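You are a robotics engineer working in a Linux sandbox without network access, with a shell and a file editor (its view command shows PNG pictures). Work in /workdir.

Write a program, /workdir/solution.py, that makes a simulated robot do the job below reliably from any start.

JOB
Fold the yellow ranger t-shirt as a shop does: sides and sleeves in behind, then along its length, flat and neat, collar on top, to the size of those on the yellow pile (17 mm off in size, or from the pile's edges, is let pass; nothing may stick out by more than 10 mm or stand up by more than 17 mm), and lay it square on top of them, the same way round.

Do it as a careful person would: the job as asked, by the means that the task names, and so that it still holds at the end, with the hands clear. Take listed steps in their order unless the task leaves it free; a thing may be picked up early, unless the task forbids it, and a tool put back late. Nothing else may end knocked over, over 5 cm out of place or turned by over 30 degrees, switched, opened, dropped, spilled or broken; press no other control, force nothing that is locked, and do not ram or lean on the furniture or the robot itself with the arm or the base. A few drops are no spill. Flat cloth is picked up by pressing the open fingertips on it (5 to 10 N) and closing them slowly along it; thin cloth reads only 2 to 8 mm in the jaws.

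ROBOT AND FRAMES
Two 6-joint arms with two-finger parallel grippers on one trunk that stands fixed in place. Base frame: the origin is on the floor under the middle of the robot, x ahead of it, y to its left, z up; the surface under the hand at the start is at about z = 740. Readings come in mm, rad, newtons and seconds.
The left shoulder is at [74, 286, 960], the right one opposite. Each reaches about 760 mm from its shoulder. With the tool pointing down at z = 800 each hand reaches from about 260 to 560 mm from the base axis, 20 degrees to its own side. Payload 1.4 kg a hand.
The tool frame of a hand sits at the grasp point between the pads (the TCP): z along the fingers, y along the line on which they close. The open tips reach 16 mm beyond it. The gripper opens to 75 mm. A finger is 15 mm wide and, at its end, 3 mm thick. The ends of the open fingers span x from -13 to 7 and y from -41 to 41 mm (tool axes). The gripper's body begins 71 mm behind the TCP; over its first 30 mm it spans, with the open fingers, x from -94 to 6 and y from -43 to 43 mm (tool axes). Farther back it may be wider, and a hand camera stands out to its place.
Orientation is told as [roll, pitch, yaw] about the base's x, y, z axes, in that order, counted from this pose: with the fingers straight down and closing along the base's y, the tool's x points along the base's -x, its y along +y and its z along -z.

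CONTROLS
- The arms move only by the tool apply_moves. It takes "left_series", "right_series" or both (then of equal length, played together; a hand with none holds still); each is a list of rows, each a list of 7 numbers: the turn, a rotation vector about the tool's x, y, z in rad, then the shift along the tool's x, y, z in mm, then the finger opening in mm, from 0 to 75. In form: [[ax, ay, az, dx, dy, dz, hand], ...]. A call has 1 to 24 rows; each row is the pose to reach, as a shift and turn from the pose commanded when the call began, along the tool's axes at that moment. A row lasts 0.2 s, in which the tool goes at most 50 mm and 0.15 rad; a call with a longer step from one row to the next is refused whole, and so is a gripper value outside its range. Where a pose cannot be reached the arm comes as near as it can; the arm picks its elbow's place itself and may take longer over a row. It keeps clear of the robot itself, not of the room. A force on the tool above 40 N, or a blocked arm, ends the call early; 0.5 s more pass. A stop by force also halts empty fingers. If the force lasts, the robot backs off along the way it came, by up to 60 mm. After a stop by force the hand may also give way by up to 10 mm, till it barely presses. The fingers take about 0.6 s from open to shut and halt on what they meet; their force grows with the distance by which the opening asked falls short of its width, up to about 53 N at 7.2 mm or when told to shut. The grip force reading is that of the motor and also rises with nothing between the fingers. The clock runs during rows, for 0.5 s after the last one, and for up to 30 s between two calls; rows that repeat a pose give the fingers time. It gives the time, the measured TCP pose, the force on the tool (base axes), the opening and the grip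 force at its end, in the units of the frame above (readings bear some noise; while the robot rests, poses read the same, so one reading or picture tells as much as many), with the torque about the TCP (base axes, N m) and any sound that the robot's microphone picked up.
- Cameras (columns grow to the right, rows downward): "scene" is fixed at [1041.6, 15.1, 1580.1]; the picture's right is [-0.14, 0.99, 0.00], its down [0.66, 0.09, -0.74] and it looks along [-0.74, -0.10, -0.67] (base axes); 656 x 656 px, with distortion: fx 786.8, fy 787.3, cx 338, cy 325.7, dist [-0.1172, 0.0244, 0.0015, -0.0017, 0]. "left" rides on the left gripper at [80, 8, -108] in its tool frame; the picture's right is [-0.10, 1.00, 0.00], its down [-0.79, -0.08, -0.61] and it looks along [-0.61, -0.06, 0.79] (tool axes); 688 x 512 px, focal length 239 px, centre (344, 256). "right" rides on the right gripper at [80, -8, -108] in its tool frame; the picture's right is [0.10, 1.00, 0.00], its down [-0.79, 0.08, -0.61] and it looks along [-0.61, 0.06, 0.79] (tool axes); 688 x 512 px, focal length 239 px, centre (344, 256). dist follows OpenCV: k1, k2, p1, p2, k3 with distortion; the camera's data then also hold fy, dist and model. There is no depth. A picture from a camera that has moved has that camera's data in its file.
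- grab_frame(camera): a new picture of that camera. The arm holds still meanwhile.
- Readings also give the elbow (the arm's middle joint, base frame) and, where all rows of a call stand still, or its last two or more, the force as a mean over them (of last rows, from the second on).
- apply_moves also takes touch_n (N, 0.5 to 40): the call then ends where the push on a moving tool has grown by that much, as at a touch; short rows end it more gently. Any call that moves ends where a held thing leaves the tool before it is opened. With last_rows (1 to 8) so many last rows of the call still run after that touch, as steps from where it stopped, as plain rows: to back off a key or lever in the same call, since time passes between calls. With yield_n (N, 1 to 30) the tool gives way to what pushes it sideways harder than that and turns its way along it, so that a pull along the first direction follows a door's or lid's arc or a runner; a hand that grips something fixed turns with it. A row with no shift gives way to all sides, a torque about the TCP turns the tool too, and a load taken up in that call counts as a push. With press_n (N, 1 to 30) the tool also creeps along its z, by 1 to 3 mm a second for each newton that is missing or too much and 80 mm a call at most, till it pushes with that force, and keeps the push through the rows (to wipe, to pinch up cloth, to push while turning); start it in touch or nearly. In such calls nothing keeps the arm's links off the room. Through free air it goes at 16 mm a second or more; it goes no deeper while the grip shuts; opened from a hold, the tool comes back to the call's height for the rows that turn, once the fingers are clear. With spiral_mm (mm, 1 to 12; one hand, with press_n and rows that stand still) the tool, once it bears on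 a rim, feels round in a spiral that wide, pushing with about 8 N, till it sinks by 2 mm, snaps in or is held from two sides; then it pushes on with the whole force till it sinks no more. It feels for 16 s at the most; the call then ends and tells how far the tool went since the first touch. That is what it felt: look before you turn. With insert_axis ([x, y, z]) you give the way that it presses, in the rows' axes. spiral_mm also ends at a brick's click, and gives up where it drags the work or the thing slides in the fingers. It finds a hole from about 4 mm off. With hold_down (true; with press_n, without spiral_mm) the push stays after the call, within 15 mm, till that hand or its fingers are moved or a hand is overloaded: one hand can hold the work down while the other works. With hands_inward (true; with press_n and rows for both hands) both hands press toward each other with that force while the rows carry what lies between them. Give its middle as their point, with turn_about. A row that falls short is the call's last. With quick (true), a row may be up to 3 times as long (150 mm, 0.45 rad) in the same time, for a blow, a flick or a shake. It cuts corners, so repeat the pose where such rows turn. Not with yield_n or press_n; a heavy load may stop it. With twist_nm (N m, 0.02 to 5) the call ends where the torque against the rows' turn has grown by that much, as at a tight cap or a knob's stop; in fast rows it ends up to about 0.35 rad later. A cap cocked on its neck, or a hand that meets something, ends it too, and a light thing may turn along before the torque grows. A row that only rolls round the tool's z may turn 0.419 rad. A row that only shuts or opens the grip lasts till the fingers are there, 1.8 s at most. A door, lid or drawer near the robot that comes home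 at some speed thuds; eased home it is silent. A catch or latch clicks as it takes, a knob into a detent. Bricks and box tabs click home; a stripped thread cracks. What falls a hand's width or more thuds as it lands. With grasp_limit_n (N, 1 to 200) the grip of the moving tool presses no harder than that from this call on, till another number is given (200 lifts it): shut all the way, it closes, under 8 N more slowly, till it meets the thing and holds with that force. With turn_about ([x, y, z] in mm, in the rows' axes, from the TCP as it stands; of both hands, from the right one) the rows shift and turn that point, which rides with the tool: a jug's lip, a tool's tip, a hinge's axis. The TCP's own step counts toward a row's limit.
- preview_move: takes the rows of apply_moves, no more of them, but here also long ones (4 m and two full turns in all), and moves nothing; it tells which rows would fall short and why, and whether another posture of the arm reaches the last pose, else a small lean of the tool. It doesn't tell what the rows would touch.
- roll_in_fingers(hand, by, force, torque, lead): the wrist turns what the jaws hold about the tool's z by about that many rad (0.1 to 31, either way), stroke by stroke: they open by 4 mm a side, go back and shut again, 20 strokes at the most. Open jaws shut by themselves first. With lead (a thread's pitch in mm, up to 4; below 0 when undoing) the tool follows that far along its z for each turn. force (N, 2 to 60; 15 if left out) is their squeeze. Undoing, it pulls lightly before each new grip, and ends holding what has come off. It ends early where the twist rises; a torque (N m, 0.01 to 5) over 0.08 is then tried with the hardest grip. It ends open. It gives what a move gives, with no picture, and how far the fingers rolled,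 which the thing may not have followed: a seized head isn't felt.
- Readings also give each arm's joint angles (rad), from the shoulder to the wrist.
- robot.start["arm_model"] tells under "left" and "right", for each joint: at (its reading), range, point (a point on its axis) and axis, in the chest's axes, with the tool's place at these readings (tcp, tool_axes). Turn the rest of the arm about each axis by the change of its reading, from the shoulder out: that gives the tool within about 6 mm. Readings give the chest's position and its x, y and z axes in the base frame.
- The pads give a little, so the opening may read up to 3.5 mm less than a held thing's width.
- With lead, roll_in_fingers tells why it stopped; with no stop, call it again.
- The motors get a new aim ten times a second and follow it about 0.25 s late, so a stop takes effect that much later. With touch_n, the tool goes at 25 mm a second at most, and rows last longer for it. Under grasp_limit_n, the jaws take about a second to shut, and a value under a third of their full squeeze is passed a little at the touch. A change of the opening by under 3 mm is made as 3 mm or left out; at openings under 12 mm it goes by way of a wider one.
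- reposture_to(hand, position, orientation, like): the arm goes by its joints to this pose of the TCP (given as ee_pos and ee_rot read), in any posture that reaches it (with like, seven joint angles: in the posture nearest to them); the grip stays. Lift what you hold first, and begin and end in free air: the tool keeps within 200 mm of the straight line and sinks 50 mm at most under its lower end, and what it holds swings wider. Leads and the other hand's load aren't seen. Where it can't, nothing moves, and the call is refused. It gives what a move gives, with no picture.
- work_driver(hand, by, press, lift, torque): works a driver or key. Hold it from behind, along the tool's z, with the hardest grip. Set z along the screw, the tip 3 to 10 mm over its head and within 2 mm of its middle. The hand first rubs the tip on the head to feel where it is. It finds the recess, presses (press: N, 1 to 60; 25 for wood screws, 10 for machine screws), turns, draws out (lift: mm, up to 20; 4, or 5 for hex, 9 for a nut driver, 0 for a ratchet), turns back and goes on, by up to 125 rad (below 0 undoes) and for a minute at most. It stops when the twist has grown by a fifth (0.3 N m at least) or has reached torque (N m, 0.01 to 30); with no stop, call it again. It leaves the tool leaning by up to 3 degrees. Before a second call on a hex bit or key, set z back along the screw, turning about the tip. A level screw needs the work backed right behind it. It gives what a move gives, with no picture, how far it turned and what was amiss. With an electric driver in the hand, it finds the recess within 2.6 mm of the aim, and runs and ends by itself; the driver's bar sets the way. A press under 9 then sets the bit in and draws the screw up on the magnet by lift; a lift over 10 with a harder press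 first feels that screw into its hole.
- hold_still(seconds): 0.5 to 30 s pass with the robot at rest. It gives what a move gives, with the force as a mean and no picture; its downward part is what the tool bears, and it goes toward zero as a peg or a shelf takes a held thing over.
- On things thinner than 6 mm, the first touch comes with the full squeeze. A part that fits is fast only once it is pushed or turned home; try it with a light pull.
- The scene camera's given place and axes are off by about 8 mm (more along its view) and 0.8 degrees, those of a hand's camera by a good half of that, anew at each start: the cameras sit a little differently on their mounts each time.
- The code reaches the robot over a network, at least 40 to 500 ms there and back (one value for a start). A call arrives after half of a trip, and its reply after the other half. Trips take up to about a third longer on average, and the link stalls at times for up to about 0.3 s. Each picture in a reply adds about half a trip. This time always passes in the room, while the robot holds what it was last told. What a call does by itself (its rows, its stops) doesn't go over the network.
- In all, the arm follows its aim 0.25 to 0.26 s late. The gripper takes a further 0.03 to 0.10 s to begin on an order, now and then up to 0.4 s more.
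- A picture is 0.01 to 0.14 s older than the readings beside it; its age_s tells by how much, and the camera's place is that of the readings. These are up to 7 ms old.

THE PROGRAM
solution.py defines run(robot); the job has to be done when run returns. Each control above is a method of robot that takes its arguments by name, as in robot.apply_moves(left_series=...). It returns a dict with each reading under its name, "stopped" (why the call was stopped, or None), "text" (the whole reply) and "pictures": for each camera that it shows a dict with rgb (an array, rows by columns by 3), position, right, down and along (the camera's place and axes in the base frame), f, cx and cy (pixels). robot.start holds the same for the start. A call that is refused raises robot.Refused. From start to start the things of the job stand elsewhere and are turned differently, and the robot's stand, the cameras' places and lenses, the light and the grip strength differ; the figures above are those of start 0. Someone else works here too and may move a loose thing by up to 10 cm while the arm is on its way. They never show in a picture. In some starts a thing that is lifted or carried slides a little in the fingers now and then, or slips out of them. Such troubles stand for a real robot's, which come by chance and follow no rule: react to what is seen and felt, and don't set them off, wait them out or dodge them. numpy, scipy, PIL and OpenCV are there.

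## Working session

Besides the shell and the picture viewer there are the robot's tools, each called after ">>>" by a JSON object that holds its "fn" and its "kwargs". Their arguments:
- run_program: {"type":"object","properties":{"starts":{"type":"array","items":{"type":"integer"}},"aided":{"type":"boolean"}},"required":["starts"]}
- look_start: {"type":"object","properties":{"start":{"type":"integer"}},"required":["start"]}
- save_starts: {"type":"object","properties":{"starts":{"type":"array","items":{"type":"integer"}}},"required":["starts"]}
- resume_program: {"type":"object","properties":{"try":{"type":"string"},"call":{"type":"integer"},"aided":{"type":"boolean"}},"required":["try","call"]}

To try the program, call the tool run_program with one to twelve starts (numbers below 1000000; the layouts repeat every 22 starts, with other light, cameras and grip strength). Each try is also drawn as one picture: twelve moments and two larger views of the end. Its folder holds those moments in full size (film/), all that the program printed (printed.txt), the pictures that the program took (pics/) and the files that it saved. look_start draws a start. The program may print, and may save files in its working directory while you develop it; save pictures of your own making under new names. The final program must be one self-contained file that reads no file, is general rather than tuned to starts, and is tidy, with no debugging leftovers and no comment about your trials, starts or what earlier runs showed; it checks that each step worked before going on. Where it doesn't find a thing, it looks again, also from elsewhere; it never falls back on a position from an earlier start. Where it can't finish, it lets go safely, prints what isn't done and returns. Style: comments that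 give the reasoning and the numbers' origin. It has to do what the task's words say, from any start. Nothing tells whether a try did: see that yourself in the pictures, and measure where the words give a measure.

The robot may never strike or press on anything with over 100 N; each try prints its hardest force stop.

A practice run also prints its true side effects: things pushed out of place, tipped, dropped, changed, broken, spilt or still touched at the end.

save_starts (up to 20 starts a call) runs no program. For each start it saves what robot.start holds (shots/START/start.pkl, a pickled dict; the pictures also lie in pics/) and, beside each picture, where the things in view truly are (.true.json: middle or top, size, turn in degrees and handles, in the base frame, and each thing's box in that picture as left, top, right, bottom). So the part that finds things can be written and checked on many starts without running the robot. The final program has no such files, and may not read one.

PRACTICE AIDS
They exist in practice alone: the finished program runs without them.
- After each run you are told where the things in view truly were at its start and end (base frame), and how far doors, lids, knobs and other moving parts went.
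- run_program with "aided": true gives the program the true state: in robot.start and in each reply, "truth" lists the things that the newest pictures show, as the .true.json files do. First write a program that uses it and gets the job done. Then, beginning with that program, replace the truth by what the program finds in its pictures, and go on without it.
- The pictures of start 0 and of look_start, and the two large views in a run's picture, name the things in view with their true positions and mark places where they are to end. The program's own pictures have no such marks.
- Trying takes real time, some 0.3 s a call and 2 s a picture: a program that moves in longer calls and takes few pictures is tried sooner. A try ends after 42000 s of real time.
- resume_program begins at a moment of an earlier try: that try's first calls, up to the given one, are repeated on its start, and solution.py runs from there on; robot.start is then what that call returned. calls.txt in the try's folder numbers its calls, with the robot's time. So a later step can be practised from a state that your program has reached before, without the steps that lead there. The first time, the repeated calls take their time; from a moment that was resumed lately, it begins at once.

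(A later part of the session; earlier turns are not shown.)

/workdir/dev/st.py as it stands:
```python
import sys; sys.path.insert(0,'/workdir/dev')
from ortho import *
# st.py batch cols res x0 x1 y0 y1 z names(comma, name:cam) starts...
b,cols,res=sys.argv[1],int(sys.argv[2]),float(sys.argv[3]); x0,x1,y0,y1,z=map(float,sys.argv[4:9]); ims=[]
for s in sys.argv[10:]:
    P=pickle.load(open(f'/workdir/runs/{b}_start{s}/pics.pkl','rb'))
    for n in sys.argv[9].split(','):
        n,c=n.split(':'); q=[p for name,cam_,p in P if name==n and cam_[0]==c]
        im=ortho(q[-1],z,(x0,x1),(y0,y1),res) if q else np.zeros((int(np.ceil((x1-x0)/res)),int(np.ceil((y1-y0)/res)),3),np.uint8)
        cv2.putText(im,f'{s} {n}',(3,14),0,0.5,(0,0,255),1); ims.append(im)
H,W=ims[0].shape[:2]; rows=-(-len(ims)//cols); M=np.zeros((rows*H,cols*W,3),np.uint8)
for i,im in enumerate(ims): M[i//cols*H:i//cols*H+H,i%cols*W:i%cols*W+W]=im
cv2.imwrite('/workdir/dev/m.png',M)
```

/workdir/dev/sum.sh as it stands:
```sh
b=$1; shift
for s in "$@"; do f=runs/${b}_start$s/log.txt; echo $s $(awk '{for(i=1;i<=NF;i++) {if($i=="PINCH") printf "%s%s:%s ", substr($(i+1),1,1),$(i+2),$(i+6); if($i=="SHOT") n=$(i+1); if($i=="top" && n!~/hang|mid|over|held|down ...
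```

>>> {"fn": "run_program", "kwargs": {"starts": [1157,1179,1201,1223,1245,1267,1289,1311,1333,1355,1377,1399], "aided": true}}

```text
start 1157: the program ran to its end; ended at 126 s after 85 calls; force stops 0; side effects: none; picture: runs/015_start1157/film.png
truly, at the start (base frame, mm): yellow ranger t-shirt middle [496.0, 13.0, 742.0], its own corners (two of the hem, then the upper outer ends) [[237.0, 132.0, 742.0], [301.0, -195.0, 742.0], [657.0, -213.0, 743.0], [560.0, 283.0, 743.0]], the middle of its top edge [695.0, 52.0, 742.0], 100% lying open; folded yellow t-shirt middle [450.0, -385.0, 792.0], turned -91.0 degrees; folded yellow t-shirt middle [461.0, -387.0, 771.0], turned -90.0 degrees; folded yellow t-shirt middle [454.0, -383.0, 750.0], turned -93.0 degrees
truly, at the end (base frame, mm): yellow ranger t-shirt middle [586.0, -43.0, 753.0], its own corners (two of the hem, then the upper outer ends) [[694.0, -29.0, 758.0], [682.0, -76.0, 755.0], [593.0, -8.0, 752.0], [603.0, -97.0, 753.0]], the middle of its top edge [622.0, -44.0, 778.0], 26% lying open; folded yellow t-shirt middle [434.0, -386.0, 792.0], turned -91.0 degrees; folded yellow t-shirt middle [461.0, -387.0, 771.0], turned -90.0 degrees; folded yellow t-shirt middle [454.0, -384.0, 750.0], turned -93.0 degrees
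UNREACHABLE right [ 4.9072e+02 -3.2910e+01  7.6421e+02 -1.6800e+00  7.8000e-01 -9.0000e-02] -0.02

start 1179: the program ran to its end; ended at 121 s after 86 calls; force stops 1, the hardest at 40 N; side effects: ranger pile was pushed out of place; picture: runs/015_start1179/film.png
truly, at the start (base frame, mm): yellow ranger t-shirt middle [496.0, 13.0, 742.0], its own corners (two of the hem, then the upper outer ends) [[237.0, 132.0, 742.0], [301.0, -195.0, 742.0], [657.0, -213.0, 743.0], [560.0, 283.0, 743.0]], the middle of its top edge [695.0, 52.0, 742.0], 100% lying open; folded yellow t-shirt middle [450.0, -385.0, 792.0], turned -91.0 degrees; folded yellow t-shirt middle [461.0, -387.0, 771.0], turned -90.0 degrees; folded yellow t-shirt middle [454.0, -383.0, 750.0], turned -93.0 degrees
truly, at the end (base frame, mm): yellow ranger t-shirt middle [413.0, -366.0, 812.0], its own corners (two of the hem, then the upper outer ends) [[516.0, -322.0, 806.0], [503.0, -420.0, 814.0], [414.0, -328.0, 790.0], [426.0, -439.0, 838.0]], the middle of its top edge [489.0, -386.0, 819.0], 20% lying open; folded yellow t-shirt middle [461.0, -387.0, 771.0], turned -90.0 degrees; folded yellow t-shirt middle [454.0, -383.0, 750.0], turned -93.0 degrees; folded yellow t-shirt middle [476.0, -437.0, 792.0], turned -70.0 degrees

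start 1201: the program ran to its end; ended at 107 s after 70 calls; force stops 0; side effects: none; picture: runs/015_start1201/film.png
truly, at the start (base frame, mm): yellow ranger t-shirt middle [496.0, 13.0, 742.0], its own corners (two of the hem, then the upper outer ends) [[237.0, 132.0, 742.0], [301.0, -195.0, 742.0], [657.0, -213.0, 743.0], [560.0, 283.0, 743.0]], the middle of its top edge [695.0, 52.0, 742.0], 100% lying open; folded yellow t-shirt middle [450.0, -385.0, 792.0], turned -91.0 degrees; folded yellow t-shirt middle [461.0, -387.0, 771.0], turned -90.0 degrees; folded yellow t-shirt middle [454.0, -383.0, 750.0], turned -93.0 degrees
truly, at the end (base frame, mm): yellow ranger t-shirt middle [442.0, -28.0, 746.0], its own corners (two of the hem, then the upper outer ends) [[670.0, -14.0, 759.0], [665.0, -67.0, 753.0], [345.0, 39.0, 765.0], [324.0, -87.0, 745.0]], the middle of its top edge [242.0, -15.0, 742.0], 52% lying open; folded yellow t-shirt middle [450.0, -385.0, 792.0], turned -91.0 degrees; folded yellow t-shirt middle [454.0, -383.0, 750.0], turned -93.0 degrees; folded yellow t-shirt middle [461.0, -387.0, 771.0], turned -90.0 degrees
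UNREACHABLE left [ 205.48  222.71 1108.      1.4     0.      0.  ] -0.04
EXC pinch left

start 1223: the program ran to its end; ended at 138 s after 86 calls; force stops 0; side effects: none; picture: runs/015_start1223/film.png
truly, at the start (base frame, mm): yellow ranger t-shirt middle [496.0, 13.0, 742.0], its own corners (two of the hem, then the upper outer ends) [[237.0, 132.0, 742.0], [301.0, -195.0, 742.0], [657.0, -212.0, 743.0], [560.0, 283.0, 743.0]], the middle of its top edge [695.0, 52.0, 742.0], 100% lying open; folded yellow t-shirt middle [450.0, -385.0, 792.0], turned -91.0 degrees; folded yellow t-shirt middle [461.0, -387.0, 771.0], turned -90.0 degrees; folded yellow t-shirt middle [455.0, -383.0, 750.0], turned -93.0 degrees
truly, at the end (base frame, mm): yellow ranger t-shirt middle [427.0, -370.0, 819.0], its own corners (two of the hem, then the upper outer ends) [[529.0, -336.0, 815.0], [512.0, -406.0, 813.0], [434.0, -340.0, 810.0], [455.0, -438.0, 829.0]], the middle of its top edge [460.0, -394.0, 837.0], 21% lying open; folded yellow t-shirt middle [461.0, -387.0, 771.0], turned -90.0 degrees; folded yellow t-shirt middle [453.0, -396.0, 792.0], turned -88.0 degrees; folded yellow t-shirt middle [455.0, -383.0, 750.0], turned -93.0 degrees

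start 1245: the program ran to its end; ended at 125 s after 86 calls; force stops 0; side effects: none; picture: runs/015_start1245/film.png
truly, at the start (base frame, mm): yellow ranger t-shirt middle [496.0, 13.0, 742.0], its own corners (two of the hem, then the upper outer ends) [[237.0, 132.0, 742.0], [301.0, -195.0, 742.0], [657.0, -213.0, 743.0], [560.0, 283.0, 743.0]], the middle of its top edge [695.0, 52.0, 742.0], 100% lying open; folded yellow t-shirt middle [450.0, -385.0, 792.0], turned -91.0 degrees; folded yellow t-shirt middle [461.0, -387.0, 771.0], turned -90.0 degrees; folded yellow t-shirt middle [454.0, -383.0, 750.0], turned -93.0 degrees
truly, at the end (base frame, mm): yellow ranger t-shirt middle [583.0, -27.0, 752.0], its own corners (two of the hem, then the upper outer ends) [[699.0, -29.0, 757.0], [678.0, -84.0, 754.0], [584.0, 17.0, 751.0], [578.0, -65.0, 752.0]], the middle of its top edge [671.0, -34.0, 769.0], 27% lying open; folded yellow t-shirt middle [450.0, -385.0, 792.0], turned -91.0 degrees; folded yellow t-shirt middle [461.0, -387.0, 771.0], turned -90.0 degrees; folded yellow t-shirt middle [454.0, -383.0, 750.0], turned -93.0 degrees
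UNREACHABLE right [ 4.9073e+02 -1.2830e+01  8.2421e+02 -1.7800e+00  7.7000e-01 -1.7000e-01] -0.07
UNREACHABLE right [ 4.9073e+02 -1.2830e+01  7.6421e+02 -1.7800e+00  7.7000e-01 -1.7000e-01] -0.1
UNREACHABLE right [ 5.4646e+02 -2.4820e+01  8.1643e+02 -1.7800e+00  7.7000e-01 -1.7000e-01] -0.01
UNREACHABLE right [ 5.4300e+02 -2.4070e+01  8.1389e+02 -1.7800e+00  7.7000e-01 -1.7000e-01] -0.02
UNREACHABLE right [ 5.3954e+02 -2.3330e+01  8.1136e+02 -1.7800e+00  7.7000e-01 -1.7000e-01] -0.02
UNREACHABLE right [ 5.3609e+02 -2.2590e+01  8.0882e+02 -1.7800e+00  7.7000e-01 -1.7000e-01] -0.02
UNREACHABLE right [ 5.3194e+02 -2.1690e+01  8.0578e+02 -1.7800e+00  7.7000e-01 -1.7000e-01] -0.03
UNREACHABLE right [ 5.2572e+02 -2.0360e+01  8.0121e+02 -1.7800e+00  7.7000e-01 -1.7000e-01] -0.03
UNREACHABLE right [ 5.2572e+02 -2.0360e+01  8.0121e+02 -1.7800e+00  7.7000e-01 -1.7000e-01] -0.03
UNREACHABLE right [ 5.2572e+02 -2.0360e+01  8.0300e+02 -1.7800e+00  6.8000e-01 -1.5000e-01] -0.07
UNREACHABLE right [ 5.6482e+02 -2.8760e+01  9.1300e+02 -1.7800e+00  3.4000e-01 -7.0000e-02] -0.15
UNREACHABLE right [ 603.93  -37.17 1018.     -1.78    0.      0.  ] -0.19

start 1267: the program ran to its end; ended at 127 s after 74 calls; force stops 0; side effects: ranger tee is still touched; picture: runs/015_start1267/film.png
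truly, at the start (base frame, mm): yellow ranger t-shirt middle [496.0, 13.0, 742.0], its own corners (two of the hem, then the upper outer ends) [[237.0, 132.0, 742.0], [301.0, -195.0, 742.0], [657.0, -213.0, 743.0], [560.0, 283.0, 743.0]], the middle of its top edge [695.0, 52.0, 742.0], 100% lying open; folded yellow t-shirt middle [450.0, -385.0, 792.0], turned -91.0 degrees; folded yellow t-shirt middle [461.0, -387.0, 771.0], turned -90.0 degrees; folded yellow t-shirt middle [454.0, -383.0, 750.0], turned -93.0 degrees
truly, at the end (base frame, mm): yellow ranger t-shirt middle [442.0, -27.0, 747.0], its own corners (two of the hem, then the upper outer ends) [[667.0, -23.0, 757.0], [659.0, -66.0, 756.0], [343.0, 38.0, 761.0], [320.0, -77.0, 748.0]], the middle of its top edge [256.0, -3.0, 744.0], 48% lying open; folded yellow t-shirt middle [454.0, -383.0, 750.0], turned -93.0 degrees; folded yellow t-shirt middle [450.0, -385.0, 792.0], turned -91.0 degrees; folded yellow t-shirt middle [461.0, -387.0, 771.0], turned -90.0 degrees
UNREACHABLE left [ 205.48  222.71 1108.      1.4     0.      0.  ] -0.04
EXC pinch right

start 1289: the program ran to its end; ended at 131 s after 85 calls; force stops 0; side effects: ranger pile was pushed out of place; picture: runs/015_start1289/film.png
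truly, at the start (base frame, mm): yellow ranger t-shirt middle [496.0, 13.0, 742.0], its own corners (two of the hem, then the upper outer ends) [[237.0, 132.0, 742.0], [301.0, -195.0, 742.0], [657.0, -213.0, 743.0], [560.0, 283.0, 743.0]], the middle of its top edge [695.0, 52.0, 742.0], 100% lying open; folded yellow t-shirt middle [450.0, -385.0, 792.0], turned -91.0 degrees; folded yellow t-shirt middle [461.0, -387.0, 771.0], turned -90.0 degrees; folded yellow t-shirt middle [454.0, -383.0, 750.0], turned -93.0 degrees
truly, at the end (base frame, mm): yellow ranger t-shirt middle [429.0, -448.0, 798.0], its own corners (two of the hem, then the upper outer ends) [[513.0, -499.0, 774.0], [473.0, -508.0, 752.0], [473.0, -462.0, 802.0], [417.0, -502.0, 776.0]], the middle of its top edge [507.0, -516.0, 785.0], 22% lying open; folded yellow t-shirt middle [440.0, -332.0, 792.0], turned -139.0 degrees; folded yellow t-shirt middle [461.0, -388.0, 771.0], turned -91.0 degrees; folded yellow t-shirt middle [454.0, -383.0, 750.0], turned -93.0 degrees

start 1311: the program ran to its end; ended at 158 s after 86 calls; force stops 0; side effects: none; picture: runs/015_start1311/film.png
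truly, at the start (base frame, mm): yellow ranger t-shirt middle [496.0, 13.0, 742.0], its own corners (two of the hem, then the upper outer ends) [[237.0, 132.0, 742.0], [301.0, -195.0, 742.0], [657.0, -212.0, 743.0], [560.0, 283.0, 743.0]], the middle of its top edge [695.0, 52.0, 742.0], 100% lying open; folded yellow t-shirt middle [450.0, -385.0, 792.0], turned -91.0 degrees; folded yellow t-shirt middle [461.0, -387.0, 771.0], turned -90.0 degrees; folded yellow t-shirt middle [455.0, -383.0, 750.0], turned -93.0 degrees
truly, at the end (base frame, mm): yellow ranger t-shirt middle [430.0, -375.0, 819.0], its own corners (two of the hem, then the upper outer ends) [[529.0, -354.0, 812.0], [511.0, -406.0, 813.0], [437.0, -349.0, 812.0], [455.0, -445.0, 833.0]], the middle of its top edge [531.0, -385.0, 810.0], 22% lying open; folded yellow t-shirt middle [461.0, -385.0, 771.0], turned -92.0 degrees; folded yellow t-shirt middle [454.0, -383.0, 750.0], turned -93.0 degrees; folded yellow t-shirt middle [455.0, -402.0, 792.0], turned -91.0 degrees

start 1333: the program ran to its end; ended at 141 s after 93 calls; force stops 1, the hardest at 40 N; side effects: none; picture: runs/015_start1333/film.png
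truly, at the start (base frame, mm): yellow ranger t-shirt middle [496.0, 13.0, 742.0], its own corners (two of the hem, then the upper outer ends) [[237.0, 132.0, 742.0], [301.0, -195.0, 742.0], [657.0, -213.0, 743.0], [560.0, 283.0, 743.0]], the middle of its top edge [695.0, 52.0, 742.0], 100% lying open; folded yellow t-shirt middle [450.0, -385.0, 792.0], turned -91.0 degrees; folded yellow t-shirt middle [461.0, -387.0, 771.0], turned -90.0 degrees; folded yellow t-shirt middle [454.0, -383.0, 750.0], turned -93.0 degrees
truly, at the end (base frame, mm): yellow ranger t-shirt middle [446.0, -416.0, 813.0], its own corners (two of the hem, then the upper outer ends) [[563.0, -431.0, 793.0], [539.0, -475.0, 803.0], [495.0, -376.0, 813.0], [429.0, -469.0, 820.0]], the middle of its top edge [534.0, -449.0, 817.0], 26% lying open; folded yellow t-shirt middle [441.0, -402.0, 750.0], turned -103.0 degrees; folded yellow t-shirt middle [442.0, -413.0, 771.0], turned -104.0 degrees; folded yellow t-shirt middle [415.0, -415.0, 792.0], turned -123.0 degrees
UNREACHABLE left [ 205.48  222.71 1108.      1.4     0.      0.  ] -0.04

start 1355: the program ran to its end; ended at 133 s after 86 calls; force stops 0; side effects: none; picture: runs/015_start1355/film.png
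truly, at the start (base frame, mm): yellow ranger t-shirt middle [496.0, 13.0, 742.0], its own corners (two of the hem, then the upper outer ends) [[237.0, 132.0, 742.0], [301.0, -195.0, 742.0], [657.0, -213.0, 743.0], [560.0, 283.0, 743.0]], the middle of its top edge [695.0, 52.0, 742.0], 100% lying open; folded yellow t-shirt middle [450.0, -385.0, 792.0], turned -91.0 degrees; folded yellow t-shirt middle [461.0, -387.0, 771.0], turned -90.0 degrees; folded yellow t-shirt middle [454.0, -383.0, 750.0], turned -93.0 degrees
truly, at the end (base frame, mm): yellow ranger t-shirt middle [426.0, -377.0, 820.0], its own corners (two of the hem, then the upper outer ends) [[543.0, -300.0, 798.0], [528.0, -413.0, 818.0], [432.0, -325.0, 814.0], [429.0, -453.0, 844.0]], the middle of its top edge [500.0, -373.0, 822.0], 22% lying open; folded yellow t-shirt middle [461.0, -387.0, 771.0], turned -90.0 degrees; folded yellow t-shirt middle [454.0, -400.0, 792.0], turned -86.0 degrees; folded yellow t-shirt middle [454.0, -383.0, 750.0], turned -93.0 degrees

start 1377: the program ran to its end; ended at 145 s after 85 calls; force stops 1, the hardest at 42 N; side effects: none; picture: runs/015_start1377/film.png
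truly, at the start (base frame, mm): yellow ranger t-shirt middle [496.0, 13.0, 742.0], its own corners (two of the hem, then the upper outer ends) [[237.0, 132.0, 742.0], [301.0, -195.0, 742.0], [657.0, -213.0, 743.0], [560.0, 283.0, 743.0]], the middle of its top edge [695.0, 52.0, 742.0], 100% lying open; folded yellow t-shirt middle [450.0, -385.0, 792.0], turned -91.0 degrees; folded yellow t-shirt middle [461.0, -387.0, 771.0], turned -90.0 degrees; folded yellow t-shirt middle [454.0, -383.0, 750.0], turned -93.0 degrees
truly, at the end (base frame, mm): yellow ranger t-shirt middle [568.0, -45.0, 754.0], its own corners (two of the hem, then the upper outer ends) [[656.0, -33.0, 754.0], [646.0, -81.0, 749.0], [582.0, 5.0, 749.0], [604.0, -104.0, 759.0]], the middle of its top edge [629.0, -66.0, 787.0], 24% lying open; folded yellow t-shirt middle [421.0, -389.0, 792.0], turned -93.0 degrees; folded yellow t-shirt middle [461.0, -387.0, 771.0], turned -90.0 degrees; folded yellow t-shirt middle [454.0, -384.0, 750.0], turned -93.0 degrees
UNREACHABLE right [ 4.6972e+02 -3.8440e+01  7.6421e+02 -1.6500e+00  7.8000e-01 -6.0000e-02] -0.01
UNREACHABLE right [ 5.4529e+02 -4.4110e+01  9.1300e+02 -1.6500e+00  3.5000e-01 -3.0000e-02] -0.03
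UNREACHABLE right [ 585.18  -47.11 1018.     -1.65    0.      0.  ] -0.05

start 1399: the program ran to its end; ended at 126 s after 92 calls; force stops 0; side effects: none; picture: runs/015_start1399/film.png
truly, at the start (base frame, mm): yellow ranger t-shirt middle [496.0, 13.0, 742.0], its own corners (two of the hem, then the upper outer ends) [[237.0, 132.0, 742.0], [301.0, -195.0, 742.0], [657.0, -213.0, 743.0], [560.0, 283.0, 743.0]], the middle of its top edge [695.0, 52.0, 742.0], 100% lying open; folded yellow t-shirt middle [450.0, -385.0, 792.0], turned -91.0 degrees; folded yellow t-shirt middle [461.0, -387.0, 771.0], turned -90.0 degrees; folded yellow t-shirt middle [454.0, -383.0, 750.0], turned -93.0 degrees
truly, at the end (base frame, mm): yellow ranger t-shirt middle [430.0, -389.0, 818.0], its own corners (two of the hem, then the upper outer ends) [[547.0, -368.0, 821.0], [524.0, -427.0, 816.0], [433.0, -344.0, 811.0], [430.0, -437.0, 827.0]], the middle of its top edge [496.0, -393.0, 838.0], 24% lying open; folded yellow t-shirt middle [461.0, -387.0, 771.0], turned -90.0 degrees; folded yellow t-shirt middle [454.0, -383.0, 750.0], turned -93.0 degrees; folded yellow t-shirt middle [444.0, -406.0, 792.0], turned -88.0 degrees
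UNREACHABLE left [ 205.48  222.71 1108.      1.4     0.      0.  ] -0.04
```

```bash
cd /workdir; bash dev/sum.sh 015 1157 1179 1201 1223 1245 1267 1289 1311 1333 1355 1377 1399; python3 dev/st.py 015 8 2.6 200 740 -270 290 748 S:r,B:r,R:r,H:r 1157 1179 1201 1223 1245 1267 1289 1311 1333 1355 1377 1399
```

```text
1157 r0:4.2 l0:3.9 S:762 r0:3.1 l0:3.1 B:769 R:768 l0:5.2 r0:4.9 halfH:822 H:783 under:784 r0:0.0 end:783 frame [ 459. -206.] 79.9 sleeve 345 248 strip [ 455. -218.] 82 [ 10. 10. 429. 435.] [ 87. -87. -74. 74.] strip [677. -49.] 175 [ 9. 9. 425. 436.] [-87. 87. -76. 76.] packet [492. -33.] -6 [ -1. 1. 197. 201.] [-87. 87. -91. 91.] strip mode n90
1179 r0:3.1 l0:5.2 S:764 r0:3.2 l0:2.9 B:781 R:774 l0:3.6 r0:3.6 halfH:848 H:809 under:809 r0:7.5 end:860 frame [ 457. -202.] 77.7 sleeve 338 250 strip [ 453. -218.] 79 [ 15. 10. 446. 451.] [ 88. -88. -53. 53.] strip [682. -41.] 175 [ 11. 12. 446. 453.] [-87. 87. -53. 53.] packet [488. -38.] 0 [ 2. -2. 194. 183.] [ 86. -86. 86. -86.] strip mode side
1201 r0:4.2 l0:4.0 S:761 r0:3.4 l0:3.8 B:770 R:767 l0:0.0 l1:0.0 l2:0.0 frame [ 455. -205.] 79.0 sleeve 347 251 strip [ 450. -214.] 80 [ 8. 10. 427. 434.] [ 93. -93. -78. 78.] strip [675. -43.] 176 [ 10. 5. 424. 435.] [-93. 93. -78. 78.]
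1223 r0:3.9 l0:4.2 S:766 r0:3.1 l0:3.4 B:780 R:780 l0:5.0 r0:4.2 halfH:849 H:791 under:793 r0:8.7 end:865 frame [ 456. -205.] 79.5 sleeve 349 250 strip [ 449. -215.] 80 [ 9. 10. 433. 437.] [ 88. -88. -71. 71.] strip [677. -30.] 178 [ 7. 6. 430. 438.] [-88. 88. -71. 71.] packet [484. -20.] -3 [ -3. 3. 186. 183.] [ 90. -90. -89. 89.] strip mode side
1245 r0:4.2 l0:4.6 S:763 r0:3.4 l0:3.4 B:772 R:772 l0:4.6 r0:2.7 halfH:818 H:783 under:783 r0:0.0 end:783 frame [ 455. -205.] 79.3 sleeve 347 248 strip [ 450. -216.] 82 [ 12. 5. 434. 445.] [ 89. -89. 70. -70.] strip [678. -42.] 176 [ 6. 12. 444. 435.] [-89. 89. -70. 70.] packet [492. -13.] -12 [ -0. 0. 200. 209.] [-88. 88. -92. 92.] strip mode hang
1267 r0:4.4 l0:4.6 S:760 r0:2.8 l0:3.9 B:771 R:769 l0:3.2 r0:0.0 r1:0.0 r2:0.0 frame [ 463. -206.] 79.5 sleeve 341 243 strip [ 450. -218.] 81 [ 13. 12. 434. 447.] [ 88. -88. 65. -65.] strip [676. -44.] 176 [ 9. 7. 445. 434.] [-88. 88. -65. 65.]
1289 r0:3.6 l0:3.9 S:759 r0:3.4 l0:3.4 B:770 R:770 l0:3.9 r0:4.8 halfH:874 H:803 under:803 r0:3.9 end:838 frame [ 455. -200.] 79.3 sleeve 337 246 strip [ 451. -212.] 80 [ 7. 10. 424. 435.] [ 92. -92. -74. 74.] strip [679. -30.] 179 [ 9. 5. 423. 436.] [-92. 92. -75. 75.] packet [479. -34.] 0 [ 1. -1. 178. 185.] [ 88. -88. -94. 94.] strip mode n90
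1311 r0:4.0 l0:4.4 S:763 r0:3.2 l0:3.4 B:776 R:775 l0:4.8 r0:4.0 halfH:843 H:812 under:809 r0:8.6 end:849 frame [ 466. -200.] 81.7 sleeve 345 243 strip [ 460. -213.] 84 [ 11. 7. 437. 446.] [ 86. -86. 66. -66.] strip [675. -47.] 174 [ 4. 9. 445. 437.] [-86. 86. -67. 67.] packet [478. -20.] -6 [ -1. 1. 186. 196.] [-87. 87. -88. 88.] strip mode side
1333 r0:3.6 l0:4.9 S:764 r0:4.4 l0:4.0 B:766 R:765 l0:0.7 l1:1.7 r0:4.2 halfH:819 H:804 under:804 r0:4.4 end:844 frame [ 459. -198.] 79.9 sleeve 346 239 strip [ 453. -215.] 80 [ 12. 15. 422. 437.] [-92. 92. -73. 73.] strip [677. -39.] 177 [ 12. 13. 421. 437.] [-91. 91. -73. 73.] packet [486. -38.] -1 [ -1. 1. 196. 191.] [ 87. -87. 93. -93.] strip mode n45
1355 r0:3.8 l0:3.3 S:765 r0:3.4 l0:3.4 B:771 R:768 l0:3.9 r0:2.5 halfH:838 H:791 under:789 r0:8.2 end:852 frame [ 461. -201.] 78.9 sleeve 338 244 strip [ 450. -214.] 81 [ 4. 13. 435. 446.] [-89. 89. 66. -66.] strip [678. -28.] 178 [ 1. 10. 445. 437.] [-88. 88. -66. 66.] packet [482. -14.] -6 [ 2. -2. 202. 208.] [-89. 89. -90. 90.] strip mode side
1377 r0:4.3 l0:4.3 S:765 r0:2.6 l0:3.6 B:769 R:769 l0:3.3 r0:4.3 halfH:877 H:799 under:799 r0:0.0 end:799 frame [ 456. -204.] 79.8 sleeve 340 241 strip [ 448. -218.] 82 [ 11. 7. 436. 446.] [ 85. -85. 63. -63.] strip [672. -51.] 175 [ 5. 8. 444. 439.] [-85. 85. -62. 62.] packet [470. -38.] -4 [ 1. -1. 186. 188.] [ 88. -88. -90. 90.] strip mode hang
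1399 r0:4.3 l0:3.9 S:762 r0:3.5 l0:3.5 B:767 R:767 l0:4.3 r0:0.0 r1:1.6 halfH:847 H:811 under:808 r0:10.1 end:867 frame [ 456. -204.] 78.6 sleeve 344 251 strip [ 453. -216.] 81 [ 17. 10. 440. 446.] [ 89. -89. 63. -63.] strip [678. -37.] 177 [ 9. 11. 445. 441.] [-92. 92. -63. 63.] packet [483. -16.] -7 [ -4. 4. 193. 194.] [-92. 92. -91. 91.] strip mode third
```

View /workdir/dev/m.png

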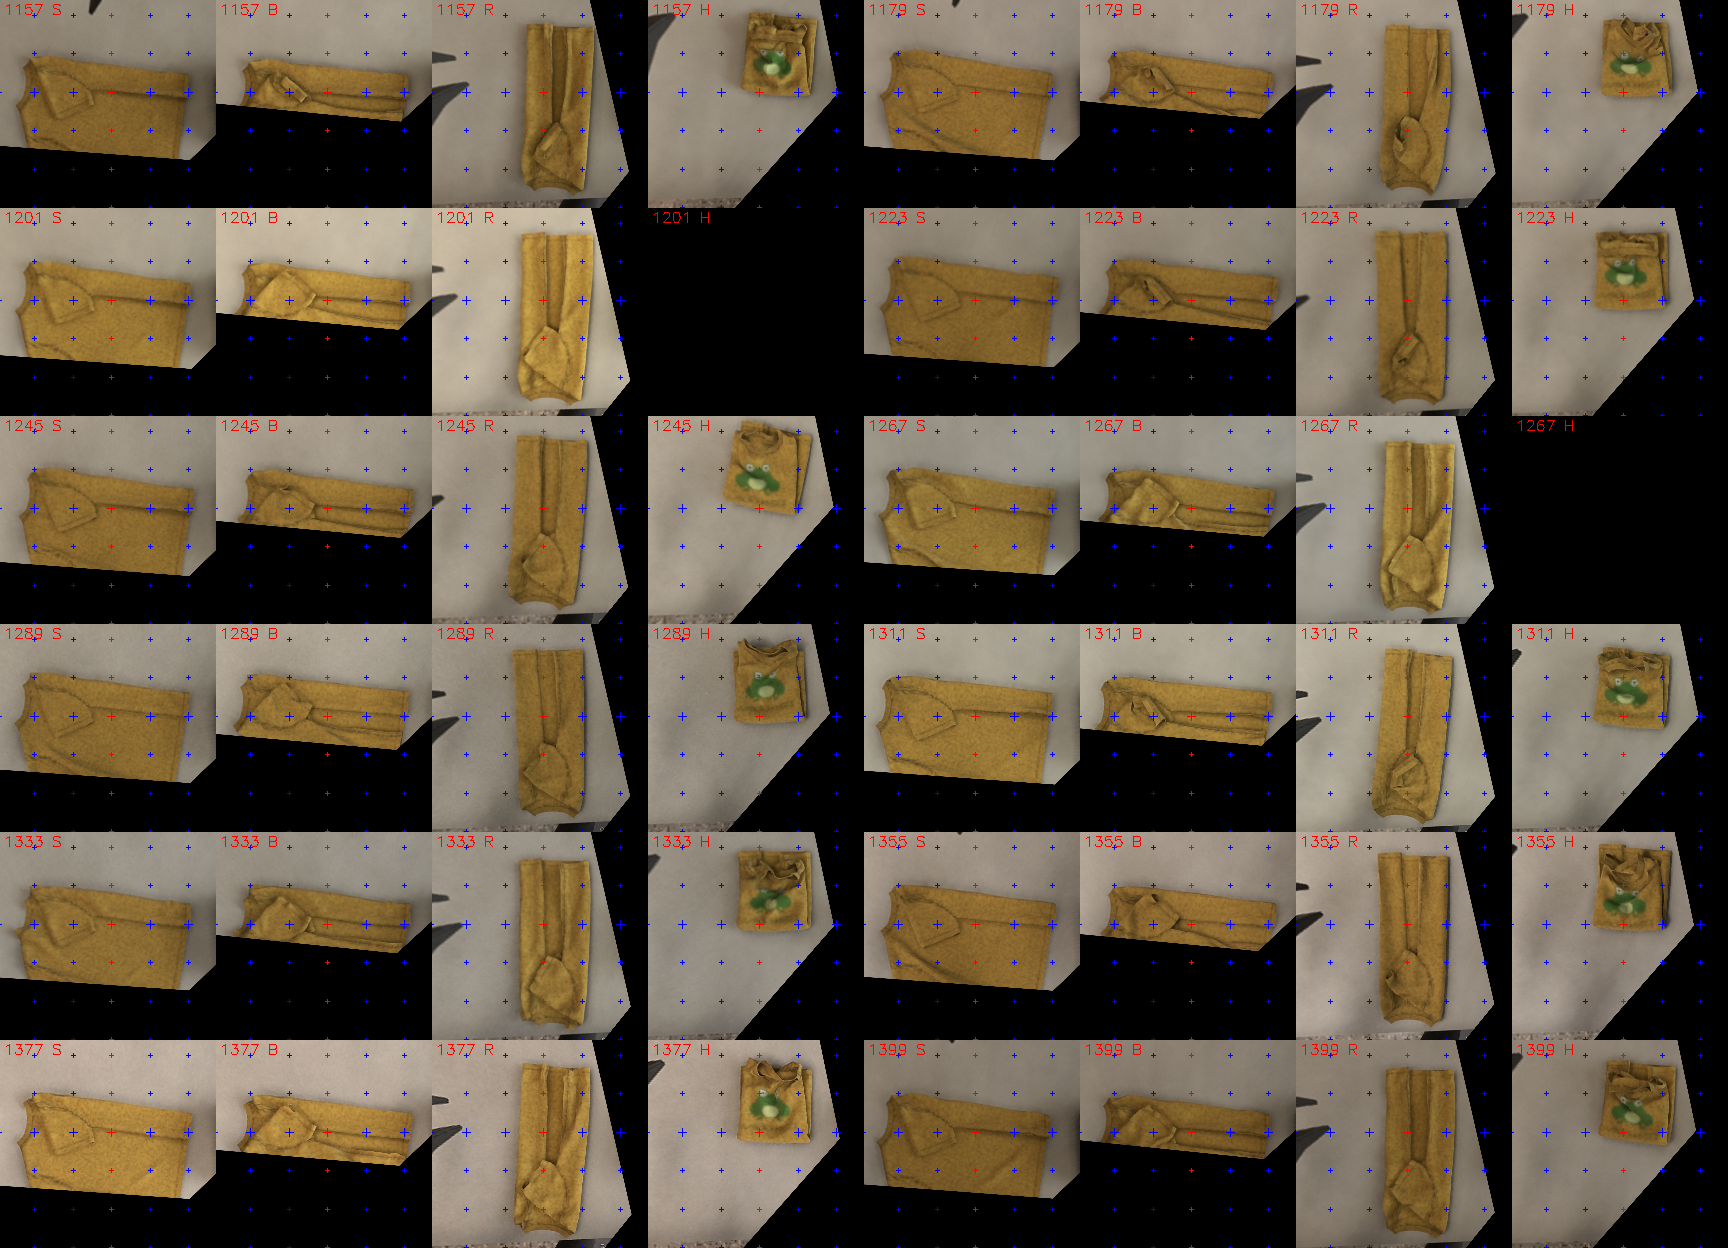

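```bash
cd /workdir; python3 dev/st.py 015 5 0.9 440 740 -170 130 765 H:r 1157 1179 1223 1245 1289 1311 1333 1355 1377 1399; cp dev/m.png dev/m2.png; python3 dev/st.py 015 5 1.08 270 630 -570 -210 815 end:r 1179 1223 1311 1355 1399;  python3 -c "
import cv2,numpy as np
I=[cv2.imread('dev/'+n+'.png') for n in ('m2','m')]; w=min(i.shape[1] for i in I)
cv2.imwrite('dev/m.png',np.vstack([i[:,:w] for i in I]))"
```

```text
(no output)
```

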